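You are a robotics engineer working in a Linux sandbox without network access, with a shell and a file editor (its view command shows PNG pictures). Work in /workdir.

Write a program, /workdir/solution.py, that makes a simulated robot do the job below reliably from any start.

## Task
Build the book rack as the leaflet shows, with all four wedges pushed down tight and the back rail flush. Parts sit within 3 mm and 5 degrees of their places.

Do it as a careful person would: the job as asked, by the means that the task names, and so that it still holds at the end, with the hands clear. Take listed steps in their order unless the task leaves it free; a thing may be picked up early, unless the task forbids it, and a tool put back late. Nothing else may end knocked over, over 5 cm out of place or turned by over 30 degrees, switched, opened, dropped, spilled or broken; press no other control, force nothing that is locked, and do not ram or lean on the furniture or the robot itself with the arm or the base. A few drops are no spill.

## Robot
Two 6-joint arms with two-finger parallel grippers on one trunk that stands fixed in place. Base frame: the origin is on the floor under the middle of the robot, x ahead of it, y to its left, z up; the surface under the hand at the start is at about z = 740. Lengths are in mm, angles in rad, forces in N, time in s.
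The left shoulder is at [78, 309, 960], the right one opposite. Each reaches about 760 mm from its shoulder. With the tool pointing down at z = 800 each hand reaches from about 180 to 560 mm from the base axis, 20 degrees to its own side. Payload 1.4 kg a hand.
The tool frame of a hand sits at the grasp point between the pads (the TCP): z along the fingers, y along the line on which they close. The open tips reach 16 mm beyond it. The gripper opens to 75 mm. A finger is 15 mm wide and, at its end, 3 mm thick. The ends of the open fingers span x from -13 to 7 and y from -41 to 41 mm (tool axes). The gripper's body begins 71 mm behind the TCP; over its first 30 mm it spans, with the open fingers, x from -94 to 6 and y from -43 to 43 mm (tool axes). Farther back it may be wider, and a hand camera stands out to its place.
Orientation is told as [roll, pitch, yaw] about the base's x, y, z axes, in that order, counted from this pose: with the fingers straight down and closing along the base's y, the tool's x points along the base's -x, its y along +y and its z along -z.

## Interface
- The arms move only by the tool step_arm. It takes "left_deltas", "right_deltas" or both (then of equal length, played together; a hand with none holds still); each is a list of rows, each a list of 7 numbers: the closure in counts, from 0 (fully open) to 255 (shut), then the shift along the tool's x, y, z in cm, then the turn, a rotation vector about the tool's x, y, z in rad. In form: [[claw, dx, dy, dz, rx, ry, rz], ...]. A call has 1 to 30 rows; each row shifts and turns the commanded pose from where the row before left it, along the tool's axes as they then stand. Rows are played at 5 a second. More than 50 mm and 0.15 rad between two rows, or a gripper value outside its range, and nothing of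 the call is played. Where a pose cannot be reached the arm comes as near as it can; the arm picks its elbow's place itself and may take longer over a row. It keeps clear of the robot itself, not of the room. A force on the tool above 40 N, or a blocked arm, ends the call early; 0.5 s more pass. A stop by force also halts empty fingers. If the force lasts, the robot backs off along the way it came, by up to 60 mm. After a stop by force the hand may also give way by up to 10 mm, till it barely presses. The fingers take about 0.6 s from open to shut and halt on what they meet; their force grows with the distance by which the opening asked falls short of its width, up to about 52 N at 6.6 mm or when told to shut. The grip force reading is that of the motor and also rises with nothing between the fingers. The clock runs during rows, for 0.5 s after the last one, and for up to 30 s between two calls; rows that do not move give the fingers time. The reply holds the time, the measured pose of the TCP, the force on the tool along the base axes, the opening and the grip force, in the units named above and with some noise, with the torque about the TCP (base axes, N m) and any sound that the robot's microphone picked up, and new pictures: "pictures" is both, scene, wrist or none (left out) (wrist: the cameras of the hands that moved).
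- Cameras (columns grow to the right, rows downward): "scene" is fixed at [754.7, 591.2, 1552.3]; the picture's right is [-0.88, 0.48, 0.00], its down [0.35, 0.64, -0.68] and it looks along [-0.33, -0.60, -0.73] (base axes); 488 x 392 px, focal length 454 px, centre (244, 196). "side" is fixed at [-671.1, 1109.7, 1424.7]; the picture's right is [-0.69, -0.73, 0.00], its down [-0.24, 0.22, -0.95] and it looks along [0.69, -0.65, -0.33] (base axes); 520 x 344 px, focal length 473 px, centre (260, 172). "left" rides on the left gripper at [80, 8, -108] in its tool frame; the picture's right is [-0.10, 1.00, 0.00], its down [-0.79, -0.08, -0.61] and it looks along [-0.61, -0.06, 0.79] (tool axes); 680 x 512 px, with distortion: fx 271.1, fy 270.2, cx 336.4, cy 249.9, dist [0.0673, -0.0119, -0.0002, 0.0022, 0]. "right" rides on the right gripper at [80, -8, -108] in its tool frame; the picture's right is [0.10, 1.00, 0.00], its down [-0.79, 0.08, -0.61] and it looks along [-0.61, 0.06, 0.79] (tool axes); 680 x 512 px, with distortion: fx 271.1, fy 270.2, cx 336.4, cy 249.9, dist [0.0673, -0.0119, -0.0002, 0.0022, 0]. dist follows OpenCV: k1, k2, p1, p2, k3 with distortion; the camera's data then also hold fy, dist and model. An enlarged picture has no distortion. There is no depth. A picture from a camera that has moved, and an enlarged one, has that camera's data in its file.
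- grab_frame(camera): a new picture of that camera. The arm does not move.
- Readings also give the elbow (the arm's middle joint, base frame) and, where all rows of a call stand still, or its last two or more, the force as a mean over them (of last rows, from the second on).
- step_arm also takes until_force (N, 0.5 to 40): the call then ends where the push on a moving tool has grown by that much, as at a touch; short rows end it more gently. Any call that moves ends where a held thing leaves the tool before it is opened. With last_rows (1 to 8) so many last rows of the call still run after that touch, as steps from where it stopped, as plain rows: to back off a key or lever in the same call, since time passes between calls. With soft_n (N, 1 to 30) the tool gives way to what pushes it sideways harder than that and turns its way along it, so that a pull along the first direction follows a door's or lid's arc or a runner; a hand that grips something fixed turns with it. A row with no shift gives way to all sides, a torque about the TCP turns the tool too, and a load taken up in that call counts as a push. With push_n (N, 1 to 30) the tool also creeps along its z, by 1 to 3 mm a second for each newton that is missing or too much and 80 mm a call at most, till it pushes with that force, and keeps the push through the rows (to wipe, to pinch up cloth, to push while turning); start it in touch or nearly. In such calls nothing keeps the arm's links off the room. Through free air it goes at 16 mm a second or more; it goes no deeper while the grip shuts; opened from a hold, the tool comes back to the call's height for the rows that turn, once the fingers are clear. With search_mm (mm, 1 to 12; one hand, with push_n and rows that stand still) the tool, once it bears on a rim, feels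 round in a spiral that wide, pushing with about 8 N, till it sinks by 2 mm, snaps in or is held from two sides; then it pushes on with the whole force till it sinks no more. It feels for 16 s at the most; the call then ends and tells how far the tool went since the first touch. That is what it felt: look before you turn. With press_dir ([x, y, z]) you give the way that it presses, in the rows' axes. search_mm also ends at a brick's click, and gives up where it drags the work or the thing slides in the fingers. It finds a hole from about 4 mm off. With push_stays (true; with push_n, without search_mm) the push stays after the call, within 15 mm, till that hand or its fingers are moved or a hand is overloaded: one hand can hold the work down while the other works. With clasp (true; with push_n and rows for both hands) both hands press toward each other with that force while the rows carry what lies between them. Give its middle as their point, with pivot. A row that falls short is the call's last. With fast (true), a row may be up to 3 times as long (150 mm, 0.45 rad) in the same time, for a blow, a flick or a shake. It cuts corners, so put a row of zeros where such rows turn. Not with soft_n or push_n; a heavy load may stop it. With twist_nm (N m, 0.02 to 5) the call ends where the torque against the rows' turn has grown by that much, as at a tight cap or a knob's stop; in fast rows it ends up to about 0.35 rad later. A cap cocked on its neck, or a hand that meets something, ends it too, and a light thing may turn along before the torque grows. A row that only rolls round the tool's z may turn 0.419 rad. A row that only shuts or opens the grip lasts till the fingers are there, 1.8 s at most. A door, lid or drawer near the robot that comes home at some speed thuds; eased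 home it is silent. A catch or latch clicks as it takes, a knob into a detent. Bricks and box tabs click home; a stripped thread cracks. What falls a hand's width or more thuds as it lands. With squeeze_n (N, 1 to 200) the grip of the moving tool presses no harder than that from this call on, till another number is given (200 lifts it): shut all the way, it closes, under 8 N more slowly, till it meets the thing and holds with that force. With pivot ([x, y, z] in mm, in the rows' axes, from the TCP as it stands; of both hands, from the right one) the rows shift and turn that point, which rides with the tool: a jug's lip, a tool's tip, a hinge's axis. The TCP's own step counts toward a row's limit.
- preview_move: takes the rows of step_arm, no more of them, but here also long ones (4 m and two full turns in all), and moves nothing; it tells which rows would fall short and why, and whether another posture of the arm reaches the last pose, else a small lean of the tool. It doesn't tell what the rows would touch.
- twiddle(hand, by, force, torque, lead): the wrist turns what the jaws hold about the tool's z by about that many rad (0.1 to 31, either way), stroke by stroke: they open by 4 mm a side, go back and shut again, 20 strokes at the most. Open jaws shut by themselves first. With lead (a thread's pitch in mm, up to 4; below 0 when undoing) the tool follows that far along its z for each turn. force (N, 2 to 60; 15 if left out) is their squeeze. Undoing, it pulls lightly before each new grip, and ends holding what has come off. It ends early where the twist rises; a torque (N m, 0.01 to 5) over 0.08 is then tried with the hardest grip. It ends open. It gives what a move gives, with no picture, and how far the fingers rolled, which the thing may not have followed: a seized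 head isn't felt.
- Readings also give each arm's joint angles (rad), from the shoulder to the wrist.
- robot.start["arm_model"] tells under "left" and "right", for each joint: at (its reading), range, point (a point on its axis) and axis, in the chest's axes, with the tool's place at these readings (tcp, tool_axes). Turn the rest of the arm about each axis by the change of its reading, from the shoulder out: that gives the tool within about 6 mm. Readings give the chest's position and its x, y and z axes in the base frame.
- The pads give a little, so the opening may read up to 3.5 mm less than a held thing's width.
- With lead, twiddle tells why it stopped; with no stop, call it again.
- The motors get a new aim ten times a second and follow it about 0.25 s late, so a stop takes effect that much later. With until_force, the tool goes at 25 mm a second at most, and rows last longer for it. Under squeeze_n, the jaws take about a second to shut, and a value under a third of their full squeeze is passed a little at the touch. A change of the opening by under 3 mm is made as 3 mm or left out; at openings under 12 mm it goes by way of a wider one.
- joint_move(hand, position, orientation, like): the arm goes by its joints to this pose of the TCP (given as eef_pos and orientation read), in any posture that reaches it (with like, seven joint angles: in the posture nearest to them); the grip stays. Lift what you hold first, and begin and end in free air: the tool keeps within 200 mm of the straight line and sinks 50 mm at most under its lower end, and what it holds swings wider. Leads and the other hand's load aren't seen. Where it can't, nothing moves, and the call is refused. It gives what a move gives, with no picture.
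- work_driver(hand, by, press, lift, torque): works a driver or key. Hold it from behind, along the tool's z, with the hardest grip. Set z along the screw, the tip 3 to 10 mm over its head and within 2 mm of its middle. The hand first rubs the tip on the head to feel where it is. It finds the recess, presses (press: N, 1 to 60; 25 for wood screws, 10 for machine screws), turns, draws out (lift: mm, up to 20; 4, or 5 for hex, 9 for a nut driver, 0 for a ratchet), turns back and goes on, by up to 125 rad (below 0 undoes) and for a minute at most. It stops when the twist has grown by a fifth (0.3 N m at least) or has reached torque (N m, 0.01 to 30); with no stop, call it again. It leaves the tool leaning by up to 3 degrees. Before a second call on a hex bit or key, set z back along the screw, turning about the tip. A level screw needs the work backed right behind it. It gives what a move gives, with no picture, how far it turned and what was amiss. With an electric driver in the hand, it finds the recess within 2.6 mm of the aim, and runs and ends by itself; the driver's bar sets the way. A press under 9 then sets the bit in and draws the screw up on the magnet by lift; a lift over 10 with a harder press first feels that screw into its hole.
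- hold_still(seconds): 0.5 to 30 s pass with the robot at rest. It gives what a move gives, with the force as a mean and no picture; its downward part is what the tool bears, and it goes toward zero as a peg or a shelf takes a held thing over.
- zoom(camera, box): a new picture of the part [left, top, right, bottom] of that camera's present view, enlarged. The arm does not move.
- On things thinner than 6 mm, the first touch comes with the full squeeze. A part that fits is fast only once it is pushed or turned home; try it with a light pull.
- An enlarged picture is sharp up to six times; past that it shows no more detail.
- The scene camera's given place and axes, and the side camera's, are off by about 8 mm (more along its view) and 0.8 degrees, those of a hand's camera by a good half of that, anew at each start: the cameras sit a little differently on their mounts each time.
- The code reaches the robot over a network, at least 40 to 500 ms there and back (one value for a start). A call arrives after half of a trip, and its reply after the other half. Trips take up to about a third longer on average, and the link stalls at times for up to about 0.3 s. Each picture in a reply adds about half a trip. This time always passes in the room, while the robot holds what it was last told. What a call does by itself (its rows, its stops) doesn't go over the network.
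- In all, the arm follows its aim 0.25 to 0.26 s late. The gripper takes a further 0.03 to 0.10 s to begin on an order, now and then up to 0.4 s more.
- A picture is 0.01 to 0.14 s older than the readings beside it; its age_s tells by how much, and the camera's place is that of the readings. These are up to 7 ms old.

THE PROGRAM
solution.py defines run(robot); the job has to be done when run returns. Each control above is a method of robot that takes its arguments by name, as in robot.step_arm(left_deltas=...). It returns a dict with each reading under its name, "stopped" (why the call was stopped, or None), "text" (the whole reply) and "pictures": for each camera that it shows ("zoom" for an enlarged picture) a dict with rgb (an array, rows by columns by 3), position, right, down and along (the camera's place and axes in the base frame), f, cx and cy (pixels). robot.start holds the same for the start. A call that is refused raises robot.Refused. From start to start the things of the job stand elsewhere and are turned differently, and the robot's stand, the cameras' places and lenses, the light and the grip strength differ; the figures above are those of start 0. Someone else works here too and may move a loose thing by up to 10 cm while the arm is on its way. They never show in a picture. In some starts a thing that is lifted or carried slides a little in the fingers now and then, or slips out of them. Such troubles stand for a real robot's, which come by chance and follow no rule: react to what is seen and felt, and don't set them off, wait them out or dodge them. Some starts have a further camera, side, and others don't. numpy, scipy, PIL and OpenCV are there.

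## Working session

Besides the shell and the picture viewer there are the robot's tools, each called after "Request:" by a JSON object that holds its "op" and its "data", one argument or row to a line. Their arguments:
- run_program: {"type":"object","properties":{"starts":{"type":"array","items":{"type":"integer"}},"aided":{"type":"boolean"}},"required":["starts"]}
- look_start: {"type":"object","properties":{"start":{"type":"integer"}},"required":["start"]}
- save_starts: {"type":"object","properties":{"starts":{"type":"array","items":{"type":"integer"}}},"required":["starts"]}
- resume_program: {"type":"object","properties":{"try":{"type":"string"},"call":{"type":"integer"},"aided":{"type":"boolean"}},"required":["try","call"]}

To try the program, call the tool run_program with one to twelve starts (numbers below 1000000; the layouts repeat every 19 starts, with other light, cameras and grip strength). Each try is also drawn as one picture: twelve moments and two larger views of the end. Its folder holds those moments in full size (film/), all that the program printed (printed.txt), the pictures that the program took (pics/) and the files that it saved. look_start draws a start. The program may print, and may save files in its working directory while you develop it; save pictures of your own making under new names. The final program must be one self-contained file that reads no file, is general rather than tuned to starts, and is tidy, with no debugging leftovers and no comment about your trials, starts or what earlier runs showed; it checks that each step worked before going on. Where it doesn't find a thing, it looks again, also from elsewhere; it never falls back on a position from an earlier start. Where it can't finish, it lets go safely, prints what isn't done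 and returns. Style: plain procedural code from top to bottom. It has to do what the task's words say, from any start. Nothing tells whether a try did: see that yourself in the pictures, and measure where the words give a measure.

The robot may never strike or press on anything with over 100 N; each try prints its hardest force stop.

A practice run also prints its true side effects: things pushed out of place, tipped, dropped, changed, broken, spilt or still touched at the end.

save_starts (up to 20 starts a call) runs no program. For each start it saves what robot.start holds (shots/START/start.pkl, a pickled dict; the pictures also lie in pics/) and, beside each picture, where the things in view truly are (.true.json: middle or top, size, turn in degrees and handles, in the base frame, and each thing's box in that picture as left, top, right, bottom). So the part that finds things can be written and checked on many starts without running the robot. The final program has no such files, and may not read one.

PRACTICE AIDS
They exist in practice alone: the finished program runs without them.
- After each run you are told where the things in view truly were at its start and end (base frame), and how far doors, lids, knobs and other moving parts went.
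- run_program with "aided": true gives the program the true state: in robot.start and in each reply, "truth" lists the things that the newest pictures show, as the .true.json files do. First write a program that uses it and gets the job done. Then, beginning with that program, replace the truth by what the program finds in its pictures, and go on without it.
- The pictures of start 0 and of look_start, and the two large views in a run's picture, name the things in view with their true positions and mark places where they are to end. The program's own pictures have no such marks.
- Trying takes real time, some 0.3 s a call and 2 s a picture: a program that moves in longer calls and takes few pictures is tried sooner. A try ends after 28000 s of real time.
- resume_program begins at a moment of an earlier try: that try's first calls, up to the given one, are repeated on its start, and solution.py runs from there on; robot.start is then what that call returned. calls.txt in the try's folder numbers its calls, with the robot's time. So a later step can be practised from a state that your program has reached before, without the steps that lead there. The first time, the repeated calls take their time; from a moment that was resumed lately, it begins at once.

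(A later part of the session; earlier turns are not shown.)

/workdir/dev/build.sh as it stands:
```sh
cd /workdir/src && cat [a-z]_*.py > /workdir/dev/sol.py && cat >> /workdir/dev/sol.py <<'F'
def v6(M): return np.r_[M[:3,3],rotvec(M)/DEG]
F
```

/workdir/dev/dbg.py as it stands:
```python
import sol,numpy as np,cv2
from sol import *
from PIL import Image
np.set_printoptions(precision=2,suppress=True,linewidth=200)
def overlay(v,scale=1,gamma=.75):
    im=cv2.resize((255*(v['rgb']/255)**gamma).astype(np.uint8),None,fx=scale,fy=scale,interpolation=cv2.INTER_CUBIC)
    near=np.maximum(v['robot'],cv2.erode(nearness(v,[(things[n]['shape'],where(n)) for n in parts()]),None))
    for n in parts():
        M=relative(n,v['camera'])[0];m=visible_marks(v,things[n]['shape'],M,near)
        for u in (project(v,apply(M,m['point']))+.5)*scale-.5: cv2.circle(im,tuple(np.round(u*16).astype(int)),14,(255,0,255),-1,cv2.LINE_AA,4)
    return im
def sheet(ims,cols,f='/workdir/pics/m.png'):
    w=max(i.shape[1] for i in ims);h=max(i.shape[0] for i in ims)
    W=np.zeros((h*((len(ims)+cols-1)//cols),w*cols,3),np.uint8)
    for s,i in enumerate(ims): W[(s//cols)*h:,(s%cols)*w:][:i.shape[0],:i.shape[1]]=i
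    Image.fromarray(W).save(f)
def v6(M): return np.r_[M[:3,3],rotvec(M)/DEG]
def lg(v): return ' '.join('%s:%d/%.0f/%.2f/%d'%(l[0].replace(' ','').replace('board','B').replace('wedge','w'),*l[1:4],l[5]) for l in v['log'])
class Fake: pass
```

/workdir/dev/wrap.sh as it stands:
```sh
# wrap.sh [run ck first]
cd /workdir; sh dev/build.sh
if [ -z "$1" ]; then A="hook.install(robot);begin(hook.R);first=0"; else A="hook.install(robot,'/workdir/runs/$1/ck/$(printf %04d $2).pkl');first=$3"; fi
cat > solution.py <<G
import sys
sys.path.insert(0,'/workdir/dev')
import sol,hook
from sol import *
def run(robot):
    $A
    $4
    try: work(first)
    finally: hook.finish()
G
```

```bash
cd /workdir && sed -n '/^def clear_rail/,/^def place_shelf/p' src/h_steps.py; sed -n '/^def square_boards/,$p' src/h_steps.py; sed -n '/^def ease_in/,/^def stand_wedge/p' src/h_steps.py
```

```text
def clear_rail():
    """Stands the rail to the right of the stands, out of the way."""
    spots = [where("stands") @ shift(x, -735, 0) @ turn(z=yaw) for x in (-100, -70, -40) for yaw in (90, -90)]
    grips = rail_grips((0, 40, -40, 80, -80), (0, 12, -12, 24, -24))
    if min(apart(spot, where("rail"))[0] for spot in spots) < 40 and not arms["right"]["holds"]:
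        return
    hand = take("rail", grips, 12, ["right"])
    lift(hand)
    look(hand)
    spot = min(spots, key=lambda M: strain(hand, grip_for(hand, M)))
    travel(hand, grip_for(hand, shift(z=36) @ spot))
    look(hand)
    settle(hand, grip_for(hand, shift(z=14) @ spot), within=2)
    glide(hand, grip_for(hand, shift(z=-3) @ spot), speed=3)
    leave_on_table(hand)
    lift(hand)
    recheck("rail", hand)
    park(hand)


def shelf_way(goal, hand=None):
    """Poses along which the shelf slides to the goal. It and the hand that holds it keep as clear of the stands as can be."""
    start, boxes, ways = where("shelf"), part_boxes(["shelf"]), []
    for swing, back, along in product((0.5, 1, 0.15), (0.5, 0.25, 0, 0.8), (0.5, 0.75, 1, 0.1)):
        bend = pose(blend(start, goal, swing)[:3, :3], start[:3, 3] + (goal - start)[:3, 3] * (back, along, 0))
        way = [blend(a, b, share) for a, b in ((start, bend), (bend, goal)) for share in np.arange(1, 7) / 6]
        dots = [arm_dots(hand, joints_for(hand, grip_for(hand, M)), 28) if hand else apply(M, SHELF["dots"]) for M in way]
        gaps = np.array([gap(points, boxes) for points in dots])
        reach = max(1, *[strain(hand, grip_for(hand, M)) for M in way]) if hand else 1
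        ways.append((np.sum(np.maximum(0, 20 - gaps) ** 2) + 1000 * (reach - 1), way))
        if ways[-1][0] == 0:
            break
    return min(ways, key=lambda option: option[0])[1]


def place_shelf():
def square_boards():
    """The wedges tip the end boards inward. Both hands draw their tops apart till they stand upright again."""
    points = {hand: corners((-70, 70), (80 * SIDE[hand], 155 * SIDE[hand]), (10, 125)) for hand in HANDS}
    upright = {hand: shift(10, 117.5 * SIDE[hand], 103) @ aimed(0, 15) for hand in HANDS}
    for most in (9, 12, 15):
        for hand in HANDS:
            set_claw(hand, 36)
            travel(hand, shift(z=55) @ where("shelf") @ upright[hand])
            inspect(points[hand], ["shelf", hand + " board"], [hand])
            settle(hand, shift(z=38) @ where("shelf") @ upright[hand], within=2)
            glide(hand, where("shelf") @ upright[hand], speed=4)
        session["dev"]("notches before", notch_of("left"), notch_of("right"))  # DEV
        for hand in HANDS:
            set_claw(hand, 0)
            relax(hand)
        for force, hand in product([*range(3, most, 3), *range(most, -1, -3)], HANDS):
            shove(hand, [], where("shelf")[:3, :3] @ (0, SIDE[hand] * force, -3), (0, 0, 8))
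        for hand in HANDS:
            relax(hand)
            set_claw(hand, 36)
        for hand in HANDS:
            lift(hand, 55)
            inspect(points[hand], ["shelf", hand + " board"], [hand])
        session["dev"]("notches after", notch_of("left"), notch_of("right"), [round(on_shelf(n)[2, 3], 1) for n in WEDGES])  # DEV
        if min(notch_of(hand) for hand in HANDS) > 116.6:
            break
    park(*HANDS)


def fit_divider():
    """Step 4: sets the divider's tab into the slot of the shelf."""
    hand, seat = "right", shift(z=28)
    points = corners((-70, 70), (-40, 40), (20, 125))
    take("divider", [(shift(0, 0, 55) @ aimed(0, lean), abs(lean - 20) / 50) for lean in (10, 20, 30, 40)], 12, [hand], [where("shelf") @ seat])
    lift(hand)
    ease_in(hand, shift(z=39), (-25, 6, 0), (-8, -7, 0), points, -60, depth=11)
    bear_down(hand, "divider", 8, (0, 0, 11))
    release(hand, "shelf", seat, spread(0.4, 0.3, 1, 0.5, 0.5, 0.6), spread(0.2, 0.2, 1, 0.5, 1, 0.3))
    lift(hand, 55)
    inspect(points, ["shelf", "divider", "left board", "right board"])
    session["dev"]("divider", v6(on_shelf("divider")), v6(on_shelf("left board")), v6(on_shelf("right board")))  # DEV
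    if above("divider", seat) > 2.5:
        raise Trouble("the divider is not down on the shelf")
    park(OTHER[hand], hand)


def fit_rail():
    """Step 5: lets the rail down over the boards, slides it back into their notches and pushes it flush."""
    hand, points = "right", corners((25, 70), (-145, 145), (80, 150))
    if things["rail"]["parent"] == "shelf":
        take("rail", rail_grips((-60,)), 12, [hand])
    clear_rail()
    if min(notch_of(side) for side in HANDS) < 116.8:
        square_boards()
    seat = shift(49, (notch_of("left") - notch_of("right")) / 2, 92)
    take("rail", rail_grips((-60,)), 12, [hand], [where("shelf") @ seat])
    lift(hand)
    ease_in(hand, shift(z=13.5) @ seat, (6, 0, 14.5), (0, 10, 0), points, -45, back=7, hover=20, depth=14, force=3)
    bear_down(hand, "rail", 10, (0, -20, 14))
    release(hand, "shelf", seat, spread(0.6, 0.6, 1.5, 0.7, 2, 0.3), spread(0.2, 0.2, 1, 0.5, 1, 0.1))
    lift(hand)
    inspect(points, ["shelf", "rail", "left board", "right board"])
    session["dev"]("rail", v6(on_shelf("rail")), above("rail", seat))  # DEV
    if above("rail", seat) > 2.5:
        raise Trouble("the rail is not flush")
    park(OTHER[hand], hand)


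def ease_in(hand, mouth, corner, tilt, points, heading=None, back=2.5, hover=6, depth=12, force=2, wall=False):
    """Works the held part into a tight opening: tilted, one corner first, over to the walls beside it, then straight down.

    mouth is the part's place on the shelf when that corner is level with the rim. With a heading, the other hand watches from there.
    One camera alone is unsure of depth; a part that comes to rest on the rim shows by how much, and the next try allows for it."""
    name, corner = arms[hand]["holds"], np.array(corner, float)
    toward, watchers = np.sign(corner) * (1, 1, 0), [hand] if heading is None else [hand, OTHER[hand]]

    def place(share, aside, height):
        return shift(z=height) @ mouth @ shift(*corner - aside * toward) @ turn(*share * np.array(tilt)) @ shift(*-corner)

    def tool(share, aside, height):
        return held_to(hand, place(share, aside, height))

    travel(hand, tool(1, back + np.array([1.5, 13 if wall else 1.5, 0]), hover + 28))
    if heading is not None:
        watch(OTHER[hand], apply(where("shelf"), np.mean(points, 0)), heading, 120)
    inspect(points, [name], watchers)
    if wall:
        glide(hand, tool(1, back + 1.5, hover + 12))
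    for again in range(5):
        if again:
            relax(hand)
            glide(hand, shift(z=14) @ where(hand), tool(1, back, hover + 6))
            inspect(points, ["shelf"], watchers)
        for _ in range(3):
            settle(hand, tool(1, back, hover), within=1.3)
            inspect(points, (), watchers)
            session["dev"]("hover", v6(inv(place(1, back, hover)) @ on_shelf(name)))  # DEV
            if norm((where(hand) - tool(1, back, hover))[:2, 3]) < 1.8:
                break
        sideways, point = 2 * (where("shelf") @ mouth)[:3, :3] @ toward / norm(toward), apply(things[name]["pose"], corner)
        if hover > 10:
            shove(hand, [tool(1, back, 7)], -1.5 * UP, point, 2)
            inspect(points, (), watchers)
            session["dev"]("gate", v6(inv(place(1, back, 7)) @ on_shelf(name)), above(name, place(1, back, 7)))  # DEV
            if above(name, place(1, back, 7)) > 5:
                continue
        shove(hand, [tool(1, back, -2)], -force * UP, point, 1.5)
        shove(hand, [tool(1, 0, -3)], sideways - 2 * UP, point, 0.7)
        shove(hand, [tool(0, 0, -5)], sideways - 2 * UP, point)
        shove(hand, [tool(0, 0.3, -depth)], -(force + 1) * UP, point)
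        inspect(points, ["shelf"], watchers)
        session["dev"]("in", v6(inv(mouth) @ on_shelf(name)))  # DEV
        if above(name, mouth) < -5:
            return
        if heading is None:
            sight = (on_shelf(hand + " camera") - on_shelf(name))[:3, 3]
            mouth = shift(*sight / sight[2] * np.clip((on_shelf(name) - mouth)[2, 3], -4, 4)) @ mouth
    raise Trouble("the %s does not go in" % name)


def bear_down(hand, name, force, point):
    """Pushes a gripped part straight down at one of its points."""
    relax(hand)
    shove(hand, [], -force * UP, apply(relative(name, hand)[0], point))
    session["dev"]("bear", force, session["robot"].last[hand + "_ft_force"])  # DEV
    relax(hand)


def stand_wedge(hand, taker):
```

```bash
cd /workdir && awk '{printf "%s:%s:%s ", $1,$2,substr($4,1,4)} END{print ""}' runs/051_start198/calls.txt | cut -c1-200; tail -125 runs/051_start198/calls.txt | awk '{printf "%s:%s:%s ", $1,$2,substr($4,1,4)} END{print ""}'; ls runs/051_start198/pics | grep png | tail -70 | tr '\n' ' '; cat dev/rv.py
```

```text
1:4.5:step 2:7.1:step 3:7.2:grab 4:9.3:grab 5:10.7:zoom 6:19.4:step 7:20.2:step 8:20.2:grab 9:25.1:step 10:25.2:grab 11:29.7:step 12:29.8:grab 13:37.5:step 14:38.8:step 15:42.2:step 16:42.4:grab 17:47
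338:797.1:step 339:797.2:zoom 340:798.4:zoom 341:800.5:step 342:802.7:step 343:803.5:step 344:804.2:step 345:805.6:step 346:808.6:step 347:808.6:zoom 348:810.3:zoom 349:818.1:step 350:819.0:step 351:823.3:step 352:824.7:step 353:831.7:step 354:833.0:step 355:833.1:zoom 356:836.9:step 357:840.0:step 358:843.2:step 359:846.2:step 360:847.6:step 361:850.7:step 362:850.8:zoom 363:854.8:step 364:857.8:step 365:859.3:step 366:860.2:step 367:861.5:step 368:862.3:step 369:864.5:step 370:866.7:step 371:868.9:step 372:871.0:step 373:873.2:step 374:875.4:step 375:877.6:step 376:879.7:step 377:881.9:step 378:884.1:step 379:886.3:step 380:888.5:step 381:889.3:step 382:891.1:step 383:891.8:step 384:893.2:step 385:896.2:step 386:896.2:zoom 387:899.8:step 388:899.9:zoom 389:907.6:step 390:908.8:step 391:912.4:step 392:913.7:step 393:917.9:step 394:918.0:grab 395:921.8:step 396:921.9:grab 397:924.7:step 398:926.1:step 399:926.8:step 400:929.2:step 401:937.5:step 402:938.9:step 403:940.4:step 404:947.4:step 405:948.8:step 406:948.9:zoom 407:950.0:zoom 408:955.4:step 409:958.7:step 410:958.8:zoom 411:959.7:zoom 412:964.3:step 413:964.3:zoom 414:965.3:zoom 415:968.4:step 416:968.4:zoom 417:969.5:zoom 418:971.6:step 419:973.4:step 420:973.5:zoom 421:974.4:zoom 422:978.9:step 423:979.0:zoom 424:979.9:zoom 425:983.2:step 426:983.3:zoom 427:984.5:zoom 428:986.6:step 429:988.3:step 430:988.4:zoom 431:989.4:zoom 432:993.6:step 433:996.9:step 434:1000.2:step 435:1000.3:zoom 436:1001.2:zoom 437:1005.6:step 438:1008.8:step 439:1012.0:step 440:1012.0:zoom 441:1013.0:zoom 442:1016.4:step 443:1016.4:zoom 444:1017.4:zoom 445:1020.9:step 446:1023.7:step 447:1027.2:step 448:1028.4:step 449:1028.5:zoom 450:1029.7:zoom 451:1032.2:step 452:1034.3:step 453:1036.5:step 454:1037.2:step 455:1038.2:step 456:1039.5:step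 457:1041.9:step 458:1042.0:zoom 459:1043.7:zoom 460:1051.8:step 461:1052.8:step 462:1057.9:step 
204_right.png 214_zoom.png 217_zoom.png 222_zoom.png 225_zoom.png 235_zoom.png 241_right.png 245_right.png 253_zoom.png 257_zoom.png 262_zoom.png 265_zoom.png 275_zoom.png 282_left.png 285_left.png 291_zoom.png 296_zoom.png 301_zoom.png 304_zoom.png 313_zoom.png 321_left.png 323_left.png 329_zoom.png 332_zoom.png 337_zoom.png 342_zoom.png 345_zoom.png 354_zoom.png 361_right.png 364_right.png 373_zoom.png 374_zoom.png 377_zoom.png 378_zoom.png 383_zoom.png 384_zoom.png 391_zoom.png 392_zoom.png 400_zoom.png 407_zoom.png 432_zoom.png 434_zoom.png 441_right.png 443_right.png 453_zoom.png 454_zoom.png 458_zoom.png 459_zoom.png 461_zoom.png 462_zoom.png 464_zoom.png 465_zoom.png 468_zoom.png 469_zoom.png 471_zoom.png 472_zoom.png 474_zoom.png 475_zoom.png 478_zoom.png 479_zoom.png 483_zoom.png 484_zoom.png 489_zoom.png 490_zoom.png 492_zoom.png 493_zoom.png 498_zoom.png 499_zoom.png 507_zoom.png 508_zoom.png """re-match a saved view: rv.py run call [x0 y0 x1 y1 scale]"""
import sys,pickle;sys.path.insert(0,'/workdir/dev')
import sol,dbg,hook,glob
from sol import *
def load(run,n):
    st,cam,K,png=pickle.load(open(glob.glob('/workdir/runs/%s*/ov/%04d.pkl'%(run,int(n)))[0],'rb'))
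    hook.restore(st);rgb=cv2.imdecode(png,1)
    v=view_of(cam.split()[0],dict(rgb=rgb,f=K[0,0],fy=K[1,1],cx=K[0,2]+.5,cy=K[1,2]+.5))
    return mask_robot(v)
if __name__=='__main__':
    ims=[]
    for a in sys.argv[2:]:
        a=[int(x) for x in a.split(',')]
        v=load(sys.argv[1],a[0]);match_all(v);print(dbg.lg(v))
        if len(a)>1:
            s=a[5];ims.append(dbg.overlay(v,s)[a[2]*s:a[4]*s,a[1]*s:a[3]*s])
        else: ims.append(dbg.overlay(v))
    dbg.sheet(ims,min(2,len(ims)))
```

```bash
cd /workdir && head -75 runs/051_start198/calls.txt | awk '{printf "%s:%s:%s ", $1,$2,substr($4,1,4)} END{print ""}'; echo; head -60 runs/051_start200/calls.txt | awk '{printf "%s:%s:%s ", $1,$2,substr($4,1,4)} END{print ""}'; ls runs/051_start198/pics | grep png | head -30 | tr '\n' ' '; cat src/g_hands.py
```

```text
1:4.5:step 2:7.1:step 3:7.2:grab 4:9.3:grab 5:10.7:zoom 6:19.4:step 7:20.2:step 8:20.2:grab 9:25.1:step 10:25.2:grab 11:29.7:step 12:29.8:grab 13:37.5:step 14:38.8:step 15:42.2:step 16:42.4:grab 17:47.2:step 18:47.2:grab 19:51.1:step 20:51.2:grab 21:55.9:step 22:58.4:step 23:62.6:step 24:62.7:grab 25:66.7:step 26:69.9:step 27:73.1:step 28:73.2:grab 29:76.3:step 30:77.8:step 31:78.6:step 32:81.0:step 33:81.0:grab 34:90.6:step 35:93.0:step 36:93.8:step 37:94.5:step 38:95.8:step 39:98.8:step 40:103.3:step 41:107.3:step 42:107.4:grab 43:112.9:step 44:113.0:zoom 45:117.6:step 46:117.7:grab 47:121.6:step 48:127.7:step 49:135.2:step 50:137.0:step 51:137.1:grab 52:140.9:step 53:144.1:step 54:144.1:grab 55:147.0:step 56:148.4:step 57:149.2:step 58:154.9:step 59:155.9:step 60:156.9:step 61:157.7:step 62:159.5:step 63:161.9:step 64:162.0:grab 65:170.4:step 66:172.0:step 67:173.6:step 68:181.1:step 69:182.1:step 70:182.1:grab 71:185.8:step 72:185.8:grab 73:188.6:step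 74:190.1:step 75:190.9:step 

1:8.2:step 2:11.4:step 3:11.7:grab 4:13.4:grab 5:15.2:zoom 6:23.9:step 7:25.0:step 8:25.2:grab 9:30.6:step 10:30.8:grab 11:36.2:step 12:36.3:grab 13:44.2:step 14:45.9:step 15:49.9:step 16:50.0:grab 17:55.1:step 18:55.3:grab 19:59.3:step 20:59.5:grab 21:65.1:step 22:67.6:step 23:72.6:step 24:72.8:grab 25:76.9:step 26:77.1:grab 27:80.2:step 28:81.7:step 29:82.6:step 30:85.1:step 31:85.3:grab 32:94.7:step 33:96.5:step 34:96.7:grab 35:100.6:step 36:104.0:step 37:106.3:step 38:107.2:step 39:108.7:step 40:111.2:step 41:111.4:grab 42:116.6:step 43:122.3:step 44:129.9:step 45:131.8:step 46:132.0:grab 47:136.0:step 48:136.2:grab 49:139.1:step 50:140.6:step 51:141.5:step 52:147.2:step 53:148.3:step 54:149.2:step 55:150.7:step 56:153.3:step 57:153.4:grab 58:161.5:step 59:162.8:step 60:165.0:step 
000_left.png 000_right.png 000_scene.png 000_side.png 004_scene.png 005_scene.png 006_zoom.png 010_left.png 013_left.png 015_left.png 020_right.png 023_right.png 025_right.png 031_right.png 036_right.png 042_right.png 054_right.png 057_zoom.png 059_right.png 066_left.png 070_left.png 081_left.png 089_left.png 091_left.png 101_zoom.png 102_zoom.png 104_zoom.png 105_zoom.png 109_zoom.png 110_zoom.png # ---------------------------------------------------------------- taking and letting go

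IN_HAND = spread(2.5, 0.2, 2.5, 0.7, 3, 0.7)


def reverse(name):
    """Counts a part that looks the same from both ends as turned round."""
    at, A = things[name]["at"], adjoint(turn(z=180))
    things[name]["pose"] = things[name]["pose"] @ turn(z=180)
    session["cov"][at, :] = A @ session["cov"][at, :]
    session["cov"][:, at] = session["cov"][:, at] @ A.T
    things[name]["play"] = about(turn(z=180), things[name]["play"])


def recheck(name, hand):
    if not shows(hand, name, GOOD_FIT if things[name]["parent"] == "stands" else SURE_FIT):
        raise Trouble("the %s is not where it was" % name)


def ranked_grips(name, grips, opening, hands, later=()):
    """The hands and grips that reach a part, both where it is and at its later poses, the easiest first."""
    options, ranked = [], []
    either_way = name in SLIM and things[name]["parent"] not in HANDS
    for hand, yaw, (grip, cost) in product(hands, (0, 180) if either_way else (0,), grips):
        worst = max(strain(hand, M @ grip) for M in (where(name) @ turn(z=yaw), *later))
        if worst < 1:
            options.append((worst + cost, hand, grip, yaw))
    boxes = {hand: obstacles(hand, [name]) for hand in hands}
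    for cost, hand, grip, yaw in sorted(options, key=lambda option: option[0])[:40]:
        here = where(name) @ turn(z=yaw)
        rooms = [clearance(hand, joints_for(hand, M @ grip), opening, boxes[hand]) for M in (here, shift(z=30) @ here, *later)]
        if min(rooms[:2]) > 3:
            ranked.append((cost + max(0, 20 - min(rooms)) / 14, hand, grip, yaw))
    return sorted(ranked, key=lambda option: option[0])


def take(name, grips, width, hands=HANDS, later=(), spare=24):
    """Grips a part where it stands, looking at it from close by first. Gives the hand."""
    if things[name]["parent"] in hands:
        return things[name]["parent"]
    ranked = ranked_grips(name, grips, width + spare, [hand for hand in hands if not arms[hand]["holds"]], later)
    if not ranked:
        raise Trouble("no hand can reach the " + name)
    _, hand, grip, yaw = ranked[0]
    session["dev"]("grip", name, ranked[0][0], hand, yaw)  # DEV
    if yaw:
        reverse(name)
    set_claw(hand, width + spare)
    travel(hand, shift(z=62) @ where(name) @ grip)
    recheck(name, hand)
    settle(hand, shift(z=24) @ where(name) @ grip, within=1.5)
    recheck(name, hand)
    glide(hand, shift(z=14) @ where(name) @ grip, where(name) @ grip, speed=4)
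    session["dev"]("grasp error", v6(inv(where(name) @ grip) @ where(hand)))  # DEV
    set_claw(hand, 0)
    session["dev"]("closed", arms[hand]["opening"], v6(inv(where(name) @ grip) @ where(hand)))  # DEV
    if not width - 5 < arms[hand]["opening"] < width + 2:
        raise Trouble("the %s hand missed the %s" % (hand, name))
    relax(hand)
    seize(hand, name, grip)
    return hand


def seize(hand, name, grip):
    """Notes a part as held. The pads have turned it square to them and drawn it to their middle."""
    off = twist_of(inv(grip) @ inv(where(name)) @ where(hand))
    grip = grip @ expo(off * (1, 0, 1, 0, 1, 0))
    things[name]["before"] = {key: things[name][key] for key in ("parent", "pose", "play")}
    believe(name, about(grip, spread(1, 0.3, 1, 0.7, 1.2, 0.7)), parent=hand, pose=inv(grip), play=about(grip, IN_HAND))
    arms[hand]["holds"] = name


def grip_for(hand, M):
    """The tool pose that puts the held part at this pose."""
    return M @ inv(things[arms[hand]["holds"]]["pose"])


def release(hand, parent, place, cov, play):
    """Opens the hand. The part is then taken to be at this place on its parent."""
    name = arms[hand]["holds"]
    relax(hand)
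    set_claw(hand, arms[hand]["opening"] + 18)
    arms[hand]["holds"] = None
    believe(name, cov, parent=parent, pose=place, play=play)


def lift(hand, height=40):
    glide(hand, shift(z=height) @ where(hand))


def leave_on_table(hand):
    M = where(arms[hand]["holds"])
    release(hand, None, shift(M[0, 3], M[1, 3], TABLE) @ turn(z=yaw_of(M)), spread(3, 3, 0.2, 0.1, 0.1, 2), ON_TABLE)
```

```bash
cd /workdir && python3 -c "
import cv2,numpy as np,json
ims=[]
for n in ['031_right','036_right','042_right','054_right','057_zoom','059_right']:
    im=cv2.imread('runs/051_start198/pics/%s.png'%n); im=cv2.resize(im,(560,420))
    cv2.putText(im,n,(5,20),0,0.7,(0,255,255),2); ims.append(im)
cv2.imwrite('pics/m.png',np.vstack([np.hstack(ims[:3]),np.hstack(ims[3:])]))
"; cat runs/051_start198/pics/042_right.json | cut -c1-600
```

```text
{"position": [305.9, -203.2, 864.7], "right": [-0.9241, 0.3755, -0.0704], "down": [0.1134, 0.4457, 0.888], "along": [0.3649, 0.8126, -0.4544], "f": 271.1, "cx": 336.4, "cy": 249.9, "fy": 270.2, "dist": [0.0673, -0.0119, -0.0002, 0.0022, 0], "model": "radial", "age_s": 0.046}
```

View /workdir/pics/m.png

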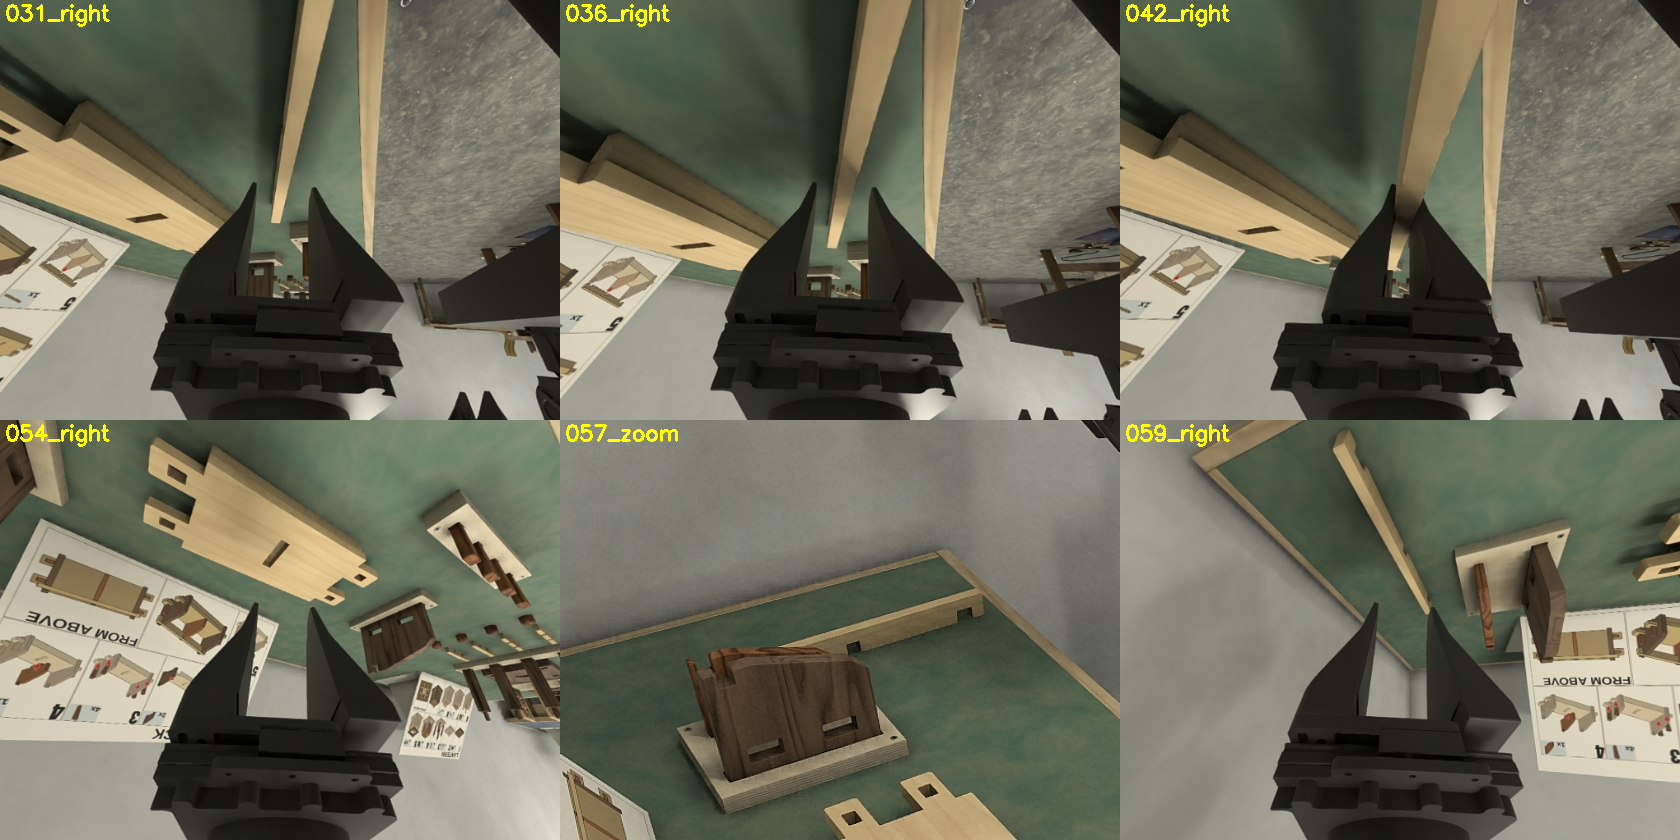

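```bash
cd /workdir && cat runs/051_start206/pics/000_scene.json | cut -c1-200; echo; cat dev/hook.py; cat dev/sum.py | head -60
```

```text
{"position": [803.5, 421.3, 1539.2], "right": [-0.6787, 0.7344, 0.0], "down": [0.5789, 0.535, -0.6153], "along": [-0.4519, -0.4176, -0.7883], "f": 432.9, "cx": 244.0, "cy": 196.0, "age_s": 0.111}

"""dev harness: logs, overlays, checkpoints"""
import sys,pickle,time,os,traceback,copy
import sol,dbg,numpy as np,cv2
from sol import *
from dbg import v6,lg
class Rec:
    def __init__(s,robot,n=0): s.robot=robot;s.start=robot.start;s.n=n;s.t=0;s.pics=0;s.last=robot.start;s.log=[]
    def __getattr__(s,k):
        f=getattr(s.robot,k)
        if k=='Refused' or not callable(f): return f
        def g(**kw):
            r=f(**kw);s.n+=1;s.t=r.get('t',s.t);s.pics+=len(r.get('pictures',{}))
            if 't' in r:
                s.last=r;s.log.append((s.n,k,kw,{a:b for a,b in r.items() if a not in('pictures','text')},{h:dict(c=arms[h]['command'],aim=arms[h]['aim']) for h in arms}))
            if r.get('stopped'): dev('STOPPED',k,r['stopped'])
            for a,b in r.items():
                if 'sound' in a.lower() or 'hear' in a.lower() or 'micro' in a.lower(): dev('SOUND',a,b)
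            if 'truth' in r: s.truth=r['truth']
            return r
        return g
R=None;T0=time.time()
def dev(*a):
    with open('dev.txt','a') as f: print('%d %.0f'%(R.n,R.t),*[round(x,2) if isinstance(x,float) else (np.array(x) if isinstance(x,tuple) else x) for x in a],file=f)
def state(): return copy.deepcopy((things,arms,{k:v for k,v in session.items() if k not in('robot','view','dev','checkpoint')}))
def restore(st):
    st=copy.deepcopy(st)
    things.clear();things.update(st[0]);arms.clear();arms.update(st[1]);session.update(st[2])
    for a in arms.values():
        if 'lead' in a: L=a.pop('lead');a['sag']=L.mean(0);a['friction']=sol.FRICTION
    for n,t in things.items():
        t.setdefault('fallen',False);t.setdefault('dropped',False)
        if t['shape'] is not None: t['shape']=SH(n)
def SH(n): return sol.KIT[n][0] if n in sol.KIT else {'shelf':sol.SHELF,'rail':sol.RAIL,'stands':sol.STANDS}[n]
def slim():
    st=({n:dict(t,shape=None if t['shape'] is None else 1) for n,t in things.items()},arms,{k:v for k,v in session.items() if k not in('robot','view','dev','checkpoint')})
    return copy.deepcopy(st)
def checkpoint(tag=''):
    os.makedirs('ck',exist_ok=True);pickle.dump(slim(),open('ck/%04d.pkl'%R.n,'wb'));dev('CHECKPOINT',tag,'real %.0f'%(time.time()-T0))
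def install(robot,ck=None):
    global R
    R=Rec(robot,int(os.path.basename(ck)[:4]) if ck else 0);session['dev']=dev;session['checkpoint']=checkpoint;os.makedirs('ov',exist_ok=True)
    ph,ma,fi=sol.photograph,sol.match_all,sol.find
    def save(v):
        cv2.imwrite('ov/%04d.jpg'%R.n,dbg.overlay(v)[...,::-1],[1,88]);dev('see',v['camera'],lg(v));v['log']=[]
    def keep(v): pickle.dump((slim(),v['camera'],v['K'],cv2.imencode('.png',v['rgb'])[1]),open('ov/%04d.pkl'%R.n,'wb'))
    def match_all(v,*a,**k): keep(v);r=ma(v,*a,**k);save(v);return r
    def find(v,*a,**k): keep(v);r=fi(v,*a,**k);save(v);return r
    sol.match_all,sol.find=match_all,find
    if ck:
        restore(pickle.load(open(ck,'rb')));session['robot']=R
    return R
def finish():
    pickle.dump(R.log,open('log.pkl','wb'));print('calls',R.n,'pics',R.pics,'t',R.t,'real %.0f'%(time.time()-T0))
"""sum.py batch...: compact summary of logged runs"""
import glob,sys,re,numpy as np
for r in sorted(sum([glob.glob('/workdir/runs/%s_*'%a) for a in sys.argv[1:]],[])):
    o=[];cur=''
    for l in open(r+'/dev.txt',errors='replace'):
        w=l.split()
        if len(w)<3: continue
        k=w[2];v=[float(x) for x in re.findall(r'-?\d+\.?\d*',l.split('[',1)[1])] if '[' in l and k not in('SHORT','settle') else []
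        if k=='grip': cur=w[3][0]+(w[4] if w[3]=='wedge' else 'b' if w[4]=='board' else '')
        if k=='in' and cur not in('lb','rb') and v[2]>-5: o.append('%s-miss(%.0f,%.0f,%.0f)@%s'%(cur,*v[:3],w[0]))
        if k=='in' and cur in('lb','rb'): o.append('%s%.0f'%(cur,abs(v[1])))
        if k=='stood': o.append('s%.1f'%v[2])
        if k=='pressed' and w[3]!='17': o.append('%s-press%s'%(cur,w[3]))
        if k=='gate' and v[-1]>5: o.append('gate%.0f'%v[-1])
        if k=='grasp' and max(map(abs,v[:3]))>3: o.append('%s-grasp%s'%(cur,v[:3]))
        if k=='notches' and w[3]=='after': o.append('sq(%.1f,%.1f)'%(float(w[4]),float(w[5])))
        if k=='rail': o.append('flush%.1f'%v[-1])
        if k=='dragged': o.append('drag')
        if k in('TROUBLE','SOUND','SHORT','DROP'): o.append('<%s %s>'%(w[0],' '.join(w[3:])[:60]))
    print(r.split('/')[-1],*o)
```

```bash
cd /workdir && cat src/f_steps.py; sed -n '/^def shelf_way/,/^def ease_in/p' src/h_steps.py
```

```text
# ---------------------------------------------------------------- getting to know the table

WORKSPACE = ((230, 740), (-520, 620))
UPRIGHT = [np.eye(4)]
IN_PLACE = spread(0.6, 0.6, 0.5, 2, 0.7, 0.5)


def view_from(hand, target, swing, tilt, distance):
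    """Takes a hand's camera to a view of a point, swung so far from the way that the arm points. Tells whether it could."""
    heading = np.arctan2(target[1] - 300 * SIDE[hand], target[0] - 60) / DEG + swing
    goal = camera_toward(hand, target, heading, tilt, distance)
    if strain(hand, goal) > 1 or clearance(hand, joints_for(hand, goal), 75, obstacles(hand)) < 40:
        return False
    travel(hand, goal)
    return True


def watch(hand, target, heading, room):
    """Takes a free hand's camera to where it sees a point from about this heading, leaving the other arm so much room."""
    options, best = [], (np.inf, None)
    for swing, tilt, distance in product((0, 15, -15, 30, -30, 45, -45), (62, 52, 42), (260, 310, 360, 420)):
        goal = camera_toward(hand, target, heading + swing, tilt, distance)
        if strain(hand, goal) < 1:
            options.append((strain(hand, goal) + abs(swing) / 60 + (62 - tilt) / 50 + distance / 250, goal))
    boxes, blinds = obstacles(hand), obstacles(hand, [arms[OTHER[hand]]["holds"]])
    for cost, goal in sorted(options, key=lambda option: option[0]):
        if cost > best[0]:
            break
        q, sight = joints_for(hand, goal), np.linspace(target, (goal @ arms[hand]["mount"])[:3, 3], 30)[3:]
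        spare = gap(arm_dots(hand, q, 75), arm_boxes(OTHER[hand]))
        cost += max(0, room - spare) / 20 + 2 * (gap(sight, blinds) < 0)
        if cost < best[0] and spare > 80 and clearance(hand, q, 75, boxes) > 40:
            best = cost, goal
    if best[1] is None:
        raise Trouble("the %s hand finds no place to watch from" % hand)
    set_claw(hand, 75)
    travel(hand, best[1])


def views_of(region):
    """Views of a region of the table, one after the other: the fixed camera's, then the hands' from several sides."""
    corners = np.array([(x, y, z) for x in region[0] for y in region[1] for z in (TABLE, TABLE + 100)])
    yield photograph("scene", corners)
    x, y = np.mean(region, 1)
    for hand in sorted(HANDS, key=lambda hand: -SIDE[hand] * y):
        own = (x, y + SIDE[hand] * max(0, np.ptp(region[1]) / 2 - 400), TABLE)
        for swing, tilt in ((0, 40), (-35, 45), (35, 45), (0, 55)):
            if view_from(hand, own, swing * SIDE[hand], tilt, 430):
                yield photograph(hand)
        park(hand)
        yield photograph("scene", corners)


def seek(name, solid, rests, *regions):
    """Looks for a part in one region after the other, from all sides if need be."""
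    if name in things:
        things[name]["shape"] = None
    for region in regions:
        for view in views_of(region):
            match_all(view)
            if find(view, name, solid, rests, region):
                return park(*HANDS)
    raise Trouble("the %s was not found" % name)


def table_top():
    """The region of the table in which loose parts can be."""
    return where("stands")[:2, 3:] + [(-275, 150), (-875, 190)]


def survey():
    """Finds the kit, and sets the arms and cameras right by looking at it from several sides."""
    start = session["robot"].start
    for hand in HANDS:
        if not match_fingers(hand, start["pictures"][hand]):
            raise Trouble("the %s camera does not show its fingers" % hand)
    park(*HANDS)
    seek("shelf", SHELF, turned(UPRIGHT, 90), WORKSPACE)
    seek("stands", FULL_STANDS, turned(UPRIGHT, 30, 1), WORKSPACE)
    things["stands"].update(shape=STANDS, play=np.zeros((6, 6)))
    for name, (solid, place) in KIT.items():
        believe(name, spread(0.6, 0.4, 0.4, 0.6, 0.3, 0.5), parent="stands", pose=place, shape=solid, play=IN_PLACE)
    seek("rail", RAIL, turned(UPRIGHT, 90, 2), table_top() + [(30, 0), (155, -230)], table_top())
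    for hand in HANDS:
        s = SIDE[hand]
        shelf, stand = where("shelf")[:3, 3], apply(where("stands"), (-60, -300 + 240 * s, 0))
        for target, swing, tilt, distance in ((shelf, 0, 42, 430), (stand, -15 * s, 45, 330), (shelf, -35 * s, 48, 340)):
            if view_from(hand, target, swing, tilt, distance):
                look(hand)
        park(hand)


def shelf_way(goal, hand=None):
    """Poses along which the shelf slides to the goal. It and the hand that holds it keep as clear of the stands as can be."""
    start, boxes, ways = where("shelf"), part_boxes(["shelf"]), []
    for swing, back, along in product((0.5, 1, 0.15), (0.5, 0.25, 0, 0.8), (0.5, 0.75, 1, 0.1)):
        bend = pose(blend(start, goal, swing)[:3, :3], start[:3, 3] + (goal - start)[:3, 3] * (back, along, 0))
        way = [blend(a, b, share) for a, b in ((start, bend), (bend, goal)) for share in np.arange(1, 7) / 6]
        dots = [arm_dots(hand, joints_for(hand, grip_for(hand, M)), 28) if hand else apply(M, SHELF["dots"]) for M in way]
        gaps = np.array([gap(points, boxes) for points in dots])
        reach = max(1, *[strain(hand, grip_for(hand, M)) for M in way]) if hand else 1
        ways.append((np.sum(np.maximum(0, 20 - gaps) ** 2) + 1000 * (reach - 1), way))
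        if ways[-1][0] == 0:
            break
    return min(ways, key=lambda option: option[0])[1]


def place_shelf():
    """Step 1: slides the shelf by a tenon to where both hands can work on it."""
    grips = [(shift(x, 140 * end, 41) @ turn(y=roll) @ aimed(heading * end, lean), abs(roll) / 12 + abs(lean - 25) / 100 + (heading > 0) / 4)
             for x in (-32, 32) for end in (1, -1) for heading in (-90, 90) for lean in (10, 25, 40) for roll in (0, 12, -12, 24, -24)]
    goal = where("stands") @ shift(-166, -376, 0)
    for _ in range(5):
        if apart(goal, where("shelf"))[1] > 90:
            reverse("shelf")
        distance, angle = apart(goal, where("shelf"))
        session["dev"]("shelf off", distance, angle)  # DEV
        room = min(gap(apply(where("shelf") @ shift(y=y), BOARD["dots"]), [(STANDS["boxes"], where("stands"))]) for y in (-176, 176))
        if distance < 12 and angle < 3 and room > 9:
            return
        hand = take("shelf", grips, 28, later=shelf_way(goal)[1::2])
        tow(hand, *[grip_for(hand, M) for M in shelf_way(goal, hand)], speed=10)
        session["dev"]("dragged", v6(inv(goal) @ where("shelf")))  # DEV
        leave_on_table(hand)
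        lift(hand)
        recheck("shelf", hand)
        park(hand)
    raise Trouble("the shelf is not where it can be worked on")


def corners(*ranges):
    return list(product(*ranges))


def above(name, place):
    """How far the highest corner of a part stands above where it would be at this place on the shelf."""
    dots = things[name]["shape"]["dots"]
    return np.max((apply(on_shelf(name), dots) - apply(place, dots))[:, 2])


def on_shelf(name):
    return inv(where("shelf")) @ where(name)


def held_to(hand, place):
    """The tool pose that puts the held part at this place on the shelf."""
    return grip_for(hand, where("shelf") @ place)


def inspect(points, touched=(), hands=HANDS):
    """Looks at some points of the rack with the hands' cameras. Parts that were touched may have moved."""
    for name in touched:
        doubt(name, things[name]["play"])
    fits = [look(hand, apply(where("shelf"), points), touched) for hand in hands]
    for name in ("shelf", *touched):
        seen = [fit[name] for fit in fits if fit[name] is not None]
        if seen and max(seen) < GOOD_FIT:
            raise Trouble("the %s is not where it was" % name)


def start_board(hand, joint):
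    """Brings the held end board onto the ends of the tenons, with the other hand watching."""
    name, s, aside = hand + " board", SIDE[hand], 0.0
    lift(hand)
    travel(hand, held_to(hand, shift(0, s * 178, 36)))
    watch(OTHER[hand], apply(where("shelf"), (0, s * 145, 45)), s * 75, 100)
    inspect(joint, [name])
    for _ in range(6):
        settle(hand, held_to(hand, shift(aside, s * 169, 4)), within=1.3)
        inspect(joint)
        session["dev"]("hover", v6(on_shelf(name)))  # DEV
        way = [held_to(hand, shift(aside + x, s * y, -2)) for x, y in ((0, 167), (0, 157), (2.5, 153), (-2.5, 149), (0, 144))]
        shove(hand, way, where("shelf")[:3, :3] @ (0, -s, -1.5), apply(things[name]["pose"], (0, 0, 20)), 2.5)
        relax(hand)
        inspect(joint, ["shelf"])
        session["dev"]("in", v6(on_shelf(name)))  # DEV
        if on_tenons(name):
            return
        aside = np.clip(aside - 0.6 * on_shelf(name)[0, 3], -3, 3)
        glide(hand, held_to(hand, shift(aside, s * 172, 8)))
    raise Trouble("the %s does not go onto the tenons" % name)


def on_tenons(name):
    x, y, z = on_shelf(name)[:3, 3]
    return abs(x) < 5 and abs(y) < 159 and z < 5


def fit_board(hand):
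    """Step 2: slides an end board over the tenons, up to the shoulder."""
    name, s = hand + " board", SIDE[hand]
    grips = [(shift(-3, 0, 75) @ aimed(0, lean), abs(lean - 25) / 50) for lean in (10, 18, 25, 32, 40)]
    joint = corners((-75, 75), (s * 80, s * 175), (0, 125))
    if not any(on_tenons(side + " board") for side in HANDS):
        place_shelf()
    take(name, grips, 15, [hand], [where("shelf") @ shift(y=s * y) for y in (117, 175)])
    if not on_tenons(name):
        start_board(hand, joint)
    for force in (2.5, 3, 3.5, 4):
        out, point = s * on_shelf(name)[1, 3], apply(things[name]["pose"], (0, 0, 15))
        shove(hand, [held_to(hand, shift(0, s * out, -2))], where("shelf")[:3, :3] @ (0, -1.5 * s, -2), point, 2)
        shove(hand, [held_to(hand, shift(0, s * 115, -1))], where("shelf")[:3, :3] @ (0, -s * force, -2), point, 2.5)
        relax(hand)
        things["shelf"]["pose"] = where("shelf") @ shift(y=s * min(0, s * on_shelf(name)[1, 3] - 117.5))
        inspect(joint, ["shelf"])
        session["dev"]("home", v6(on_shelf(name)))  # DEV
        if not 118.7 < s * on_shelf(name)[1, 3] < out - 4:
            break
    release(hand, "shelf", shift(y=on_shelf(name)[1, 3]), spread(0.7, 1, 0.2, 0.5, 0.2, 0.7), about(shift(z=39), spread(0.3, 0.4, 0.1, 1, 0.1, 0.4)))
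    lift(hand)
    inspect(joint, ["shelf", name])
    session["dev"]("left", v6(on_shelf(name)))  # DEV
    if s * on_shelf(name)[1, 3] > 119.5:
        raise Trouble("the %s is not up to the shoulder" % name)
    park(OTHER[hand], hand)


WEDGE_GRIP = shift(0, 7.5, 63) @ aimed(-90, 40)


def wedge_place(x, end, out, height, lean=4):
    """A wedge's pose on the shelf with its tip so far out from the middle and so high, leaning away from the board."""
    return shift(x, end * out, height) @ turn(z=90 - 90 * end) @ turn(x=-lean)


def ease_in(hand, mouth, corner, tilt, points, heading=None, back=2.5, hover=6, depth=12, force=2, wall=False):
```

```bash
cd /workdir && sh dev/wrap.sh "" "" "" "import drop;x=robot.start['pictures']['scene']['position'][0]
    if abs(x-803.5)>0.06: drop.arm({('rail','clear_rail'):1},int(x*10));sol.STEPS[3:]=[]" && cat solution.py
```

```text
import sys
sys.path.insert(0,'/workdir/dev')
import sol,hook
from sol import *
def run(robot):
    hook.install(robot);begin(hook.R);first=0
    import drop;x=robot.start['pictures']['scene']['position'][0]
    if abs(x-803.5)>0.06: drop.arm({('rail','clear_rail'):1},int(x*10));sol.STEPS[3:]=[]
    try: work(first)
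    finally: hook.finish()
```

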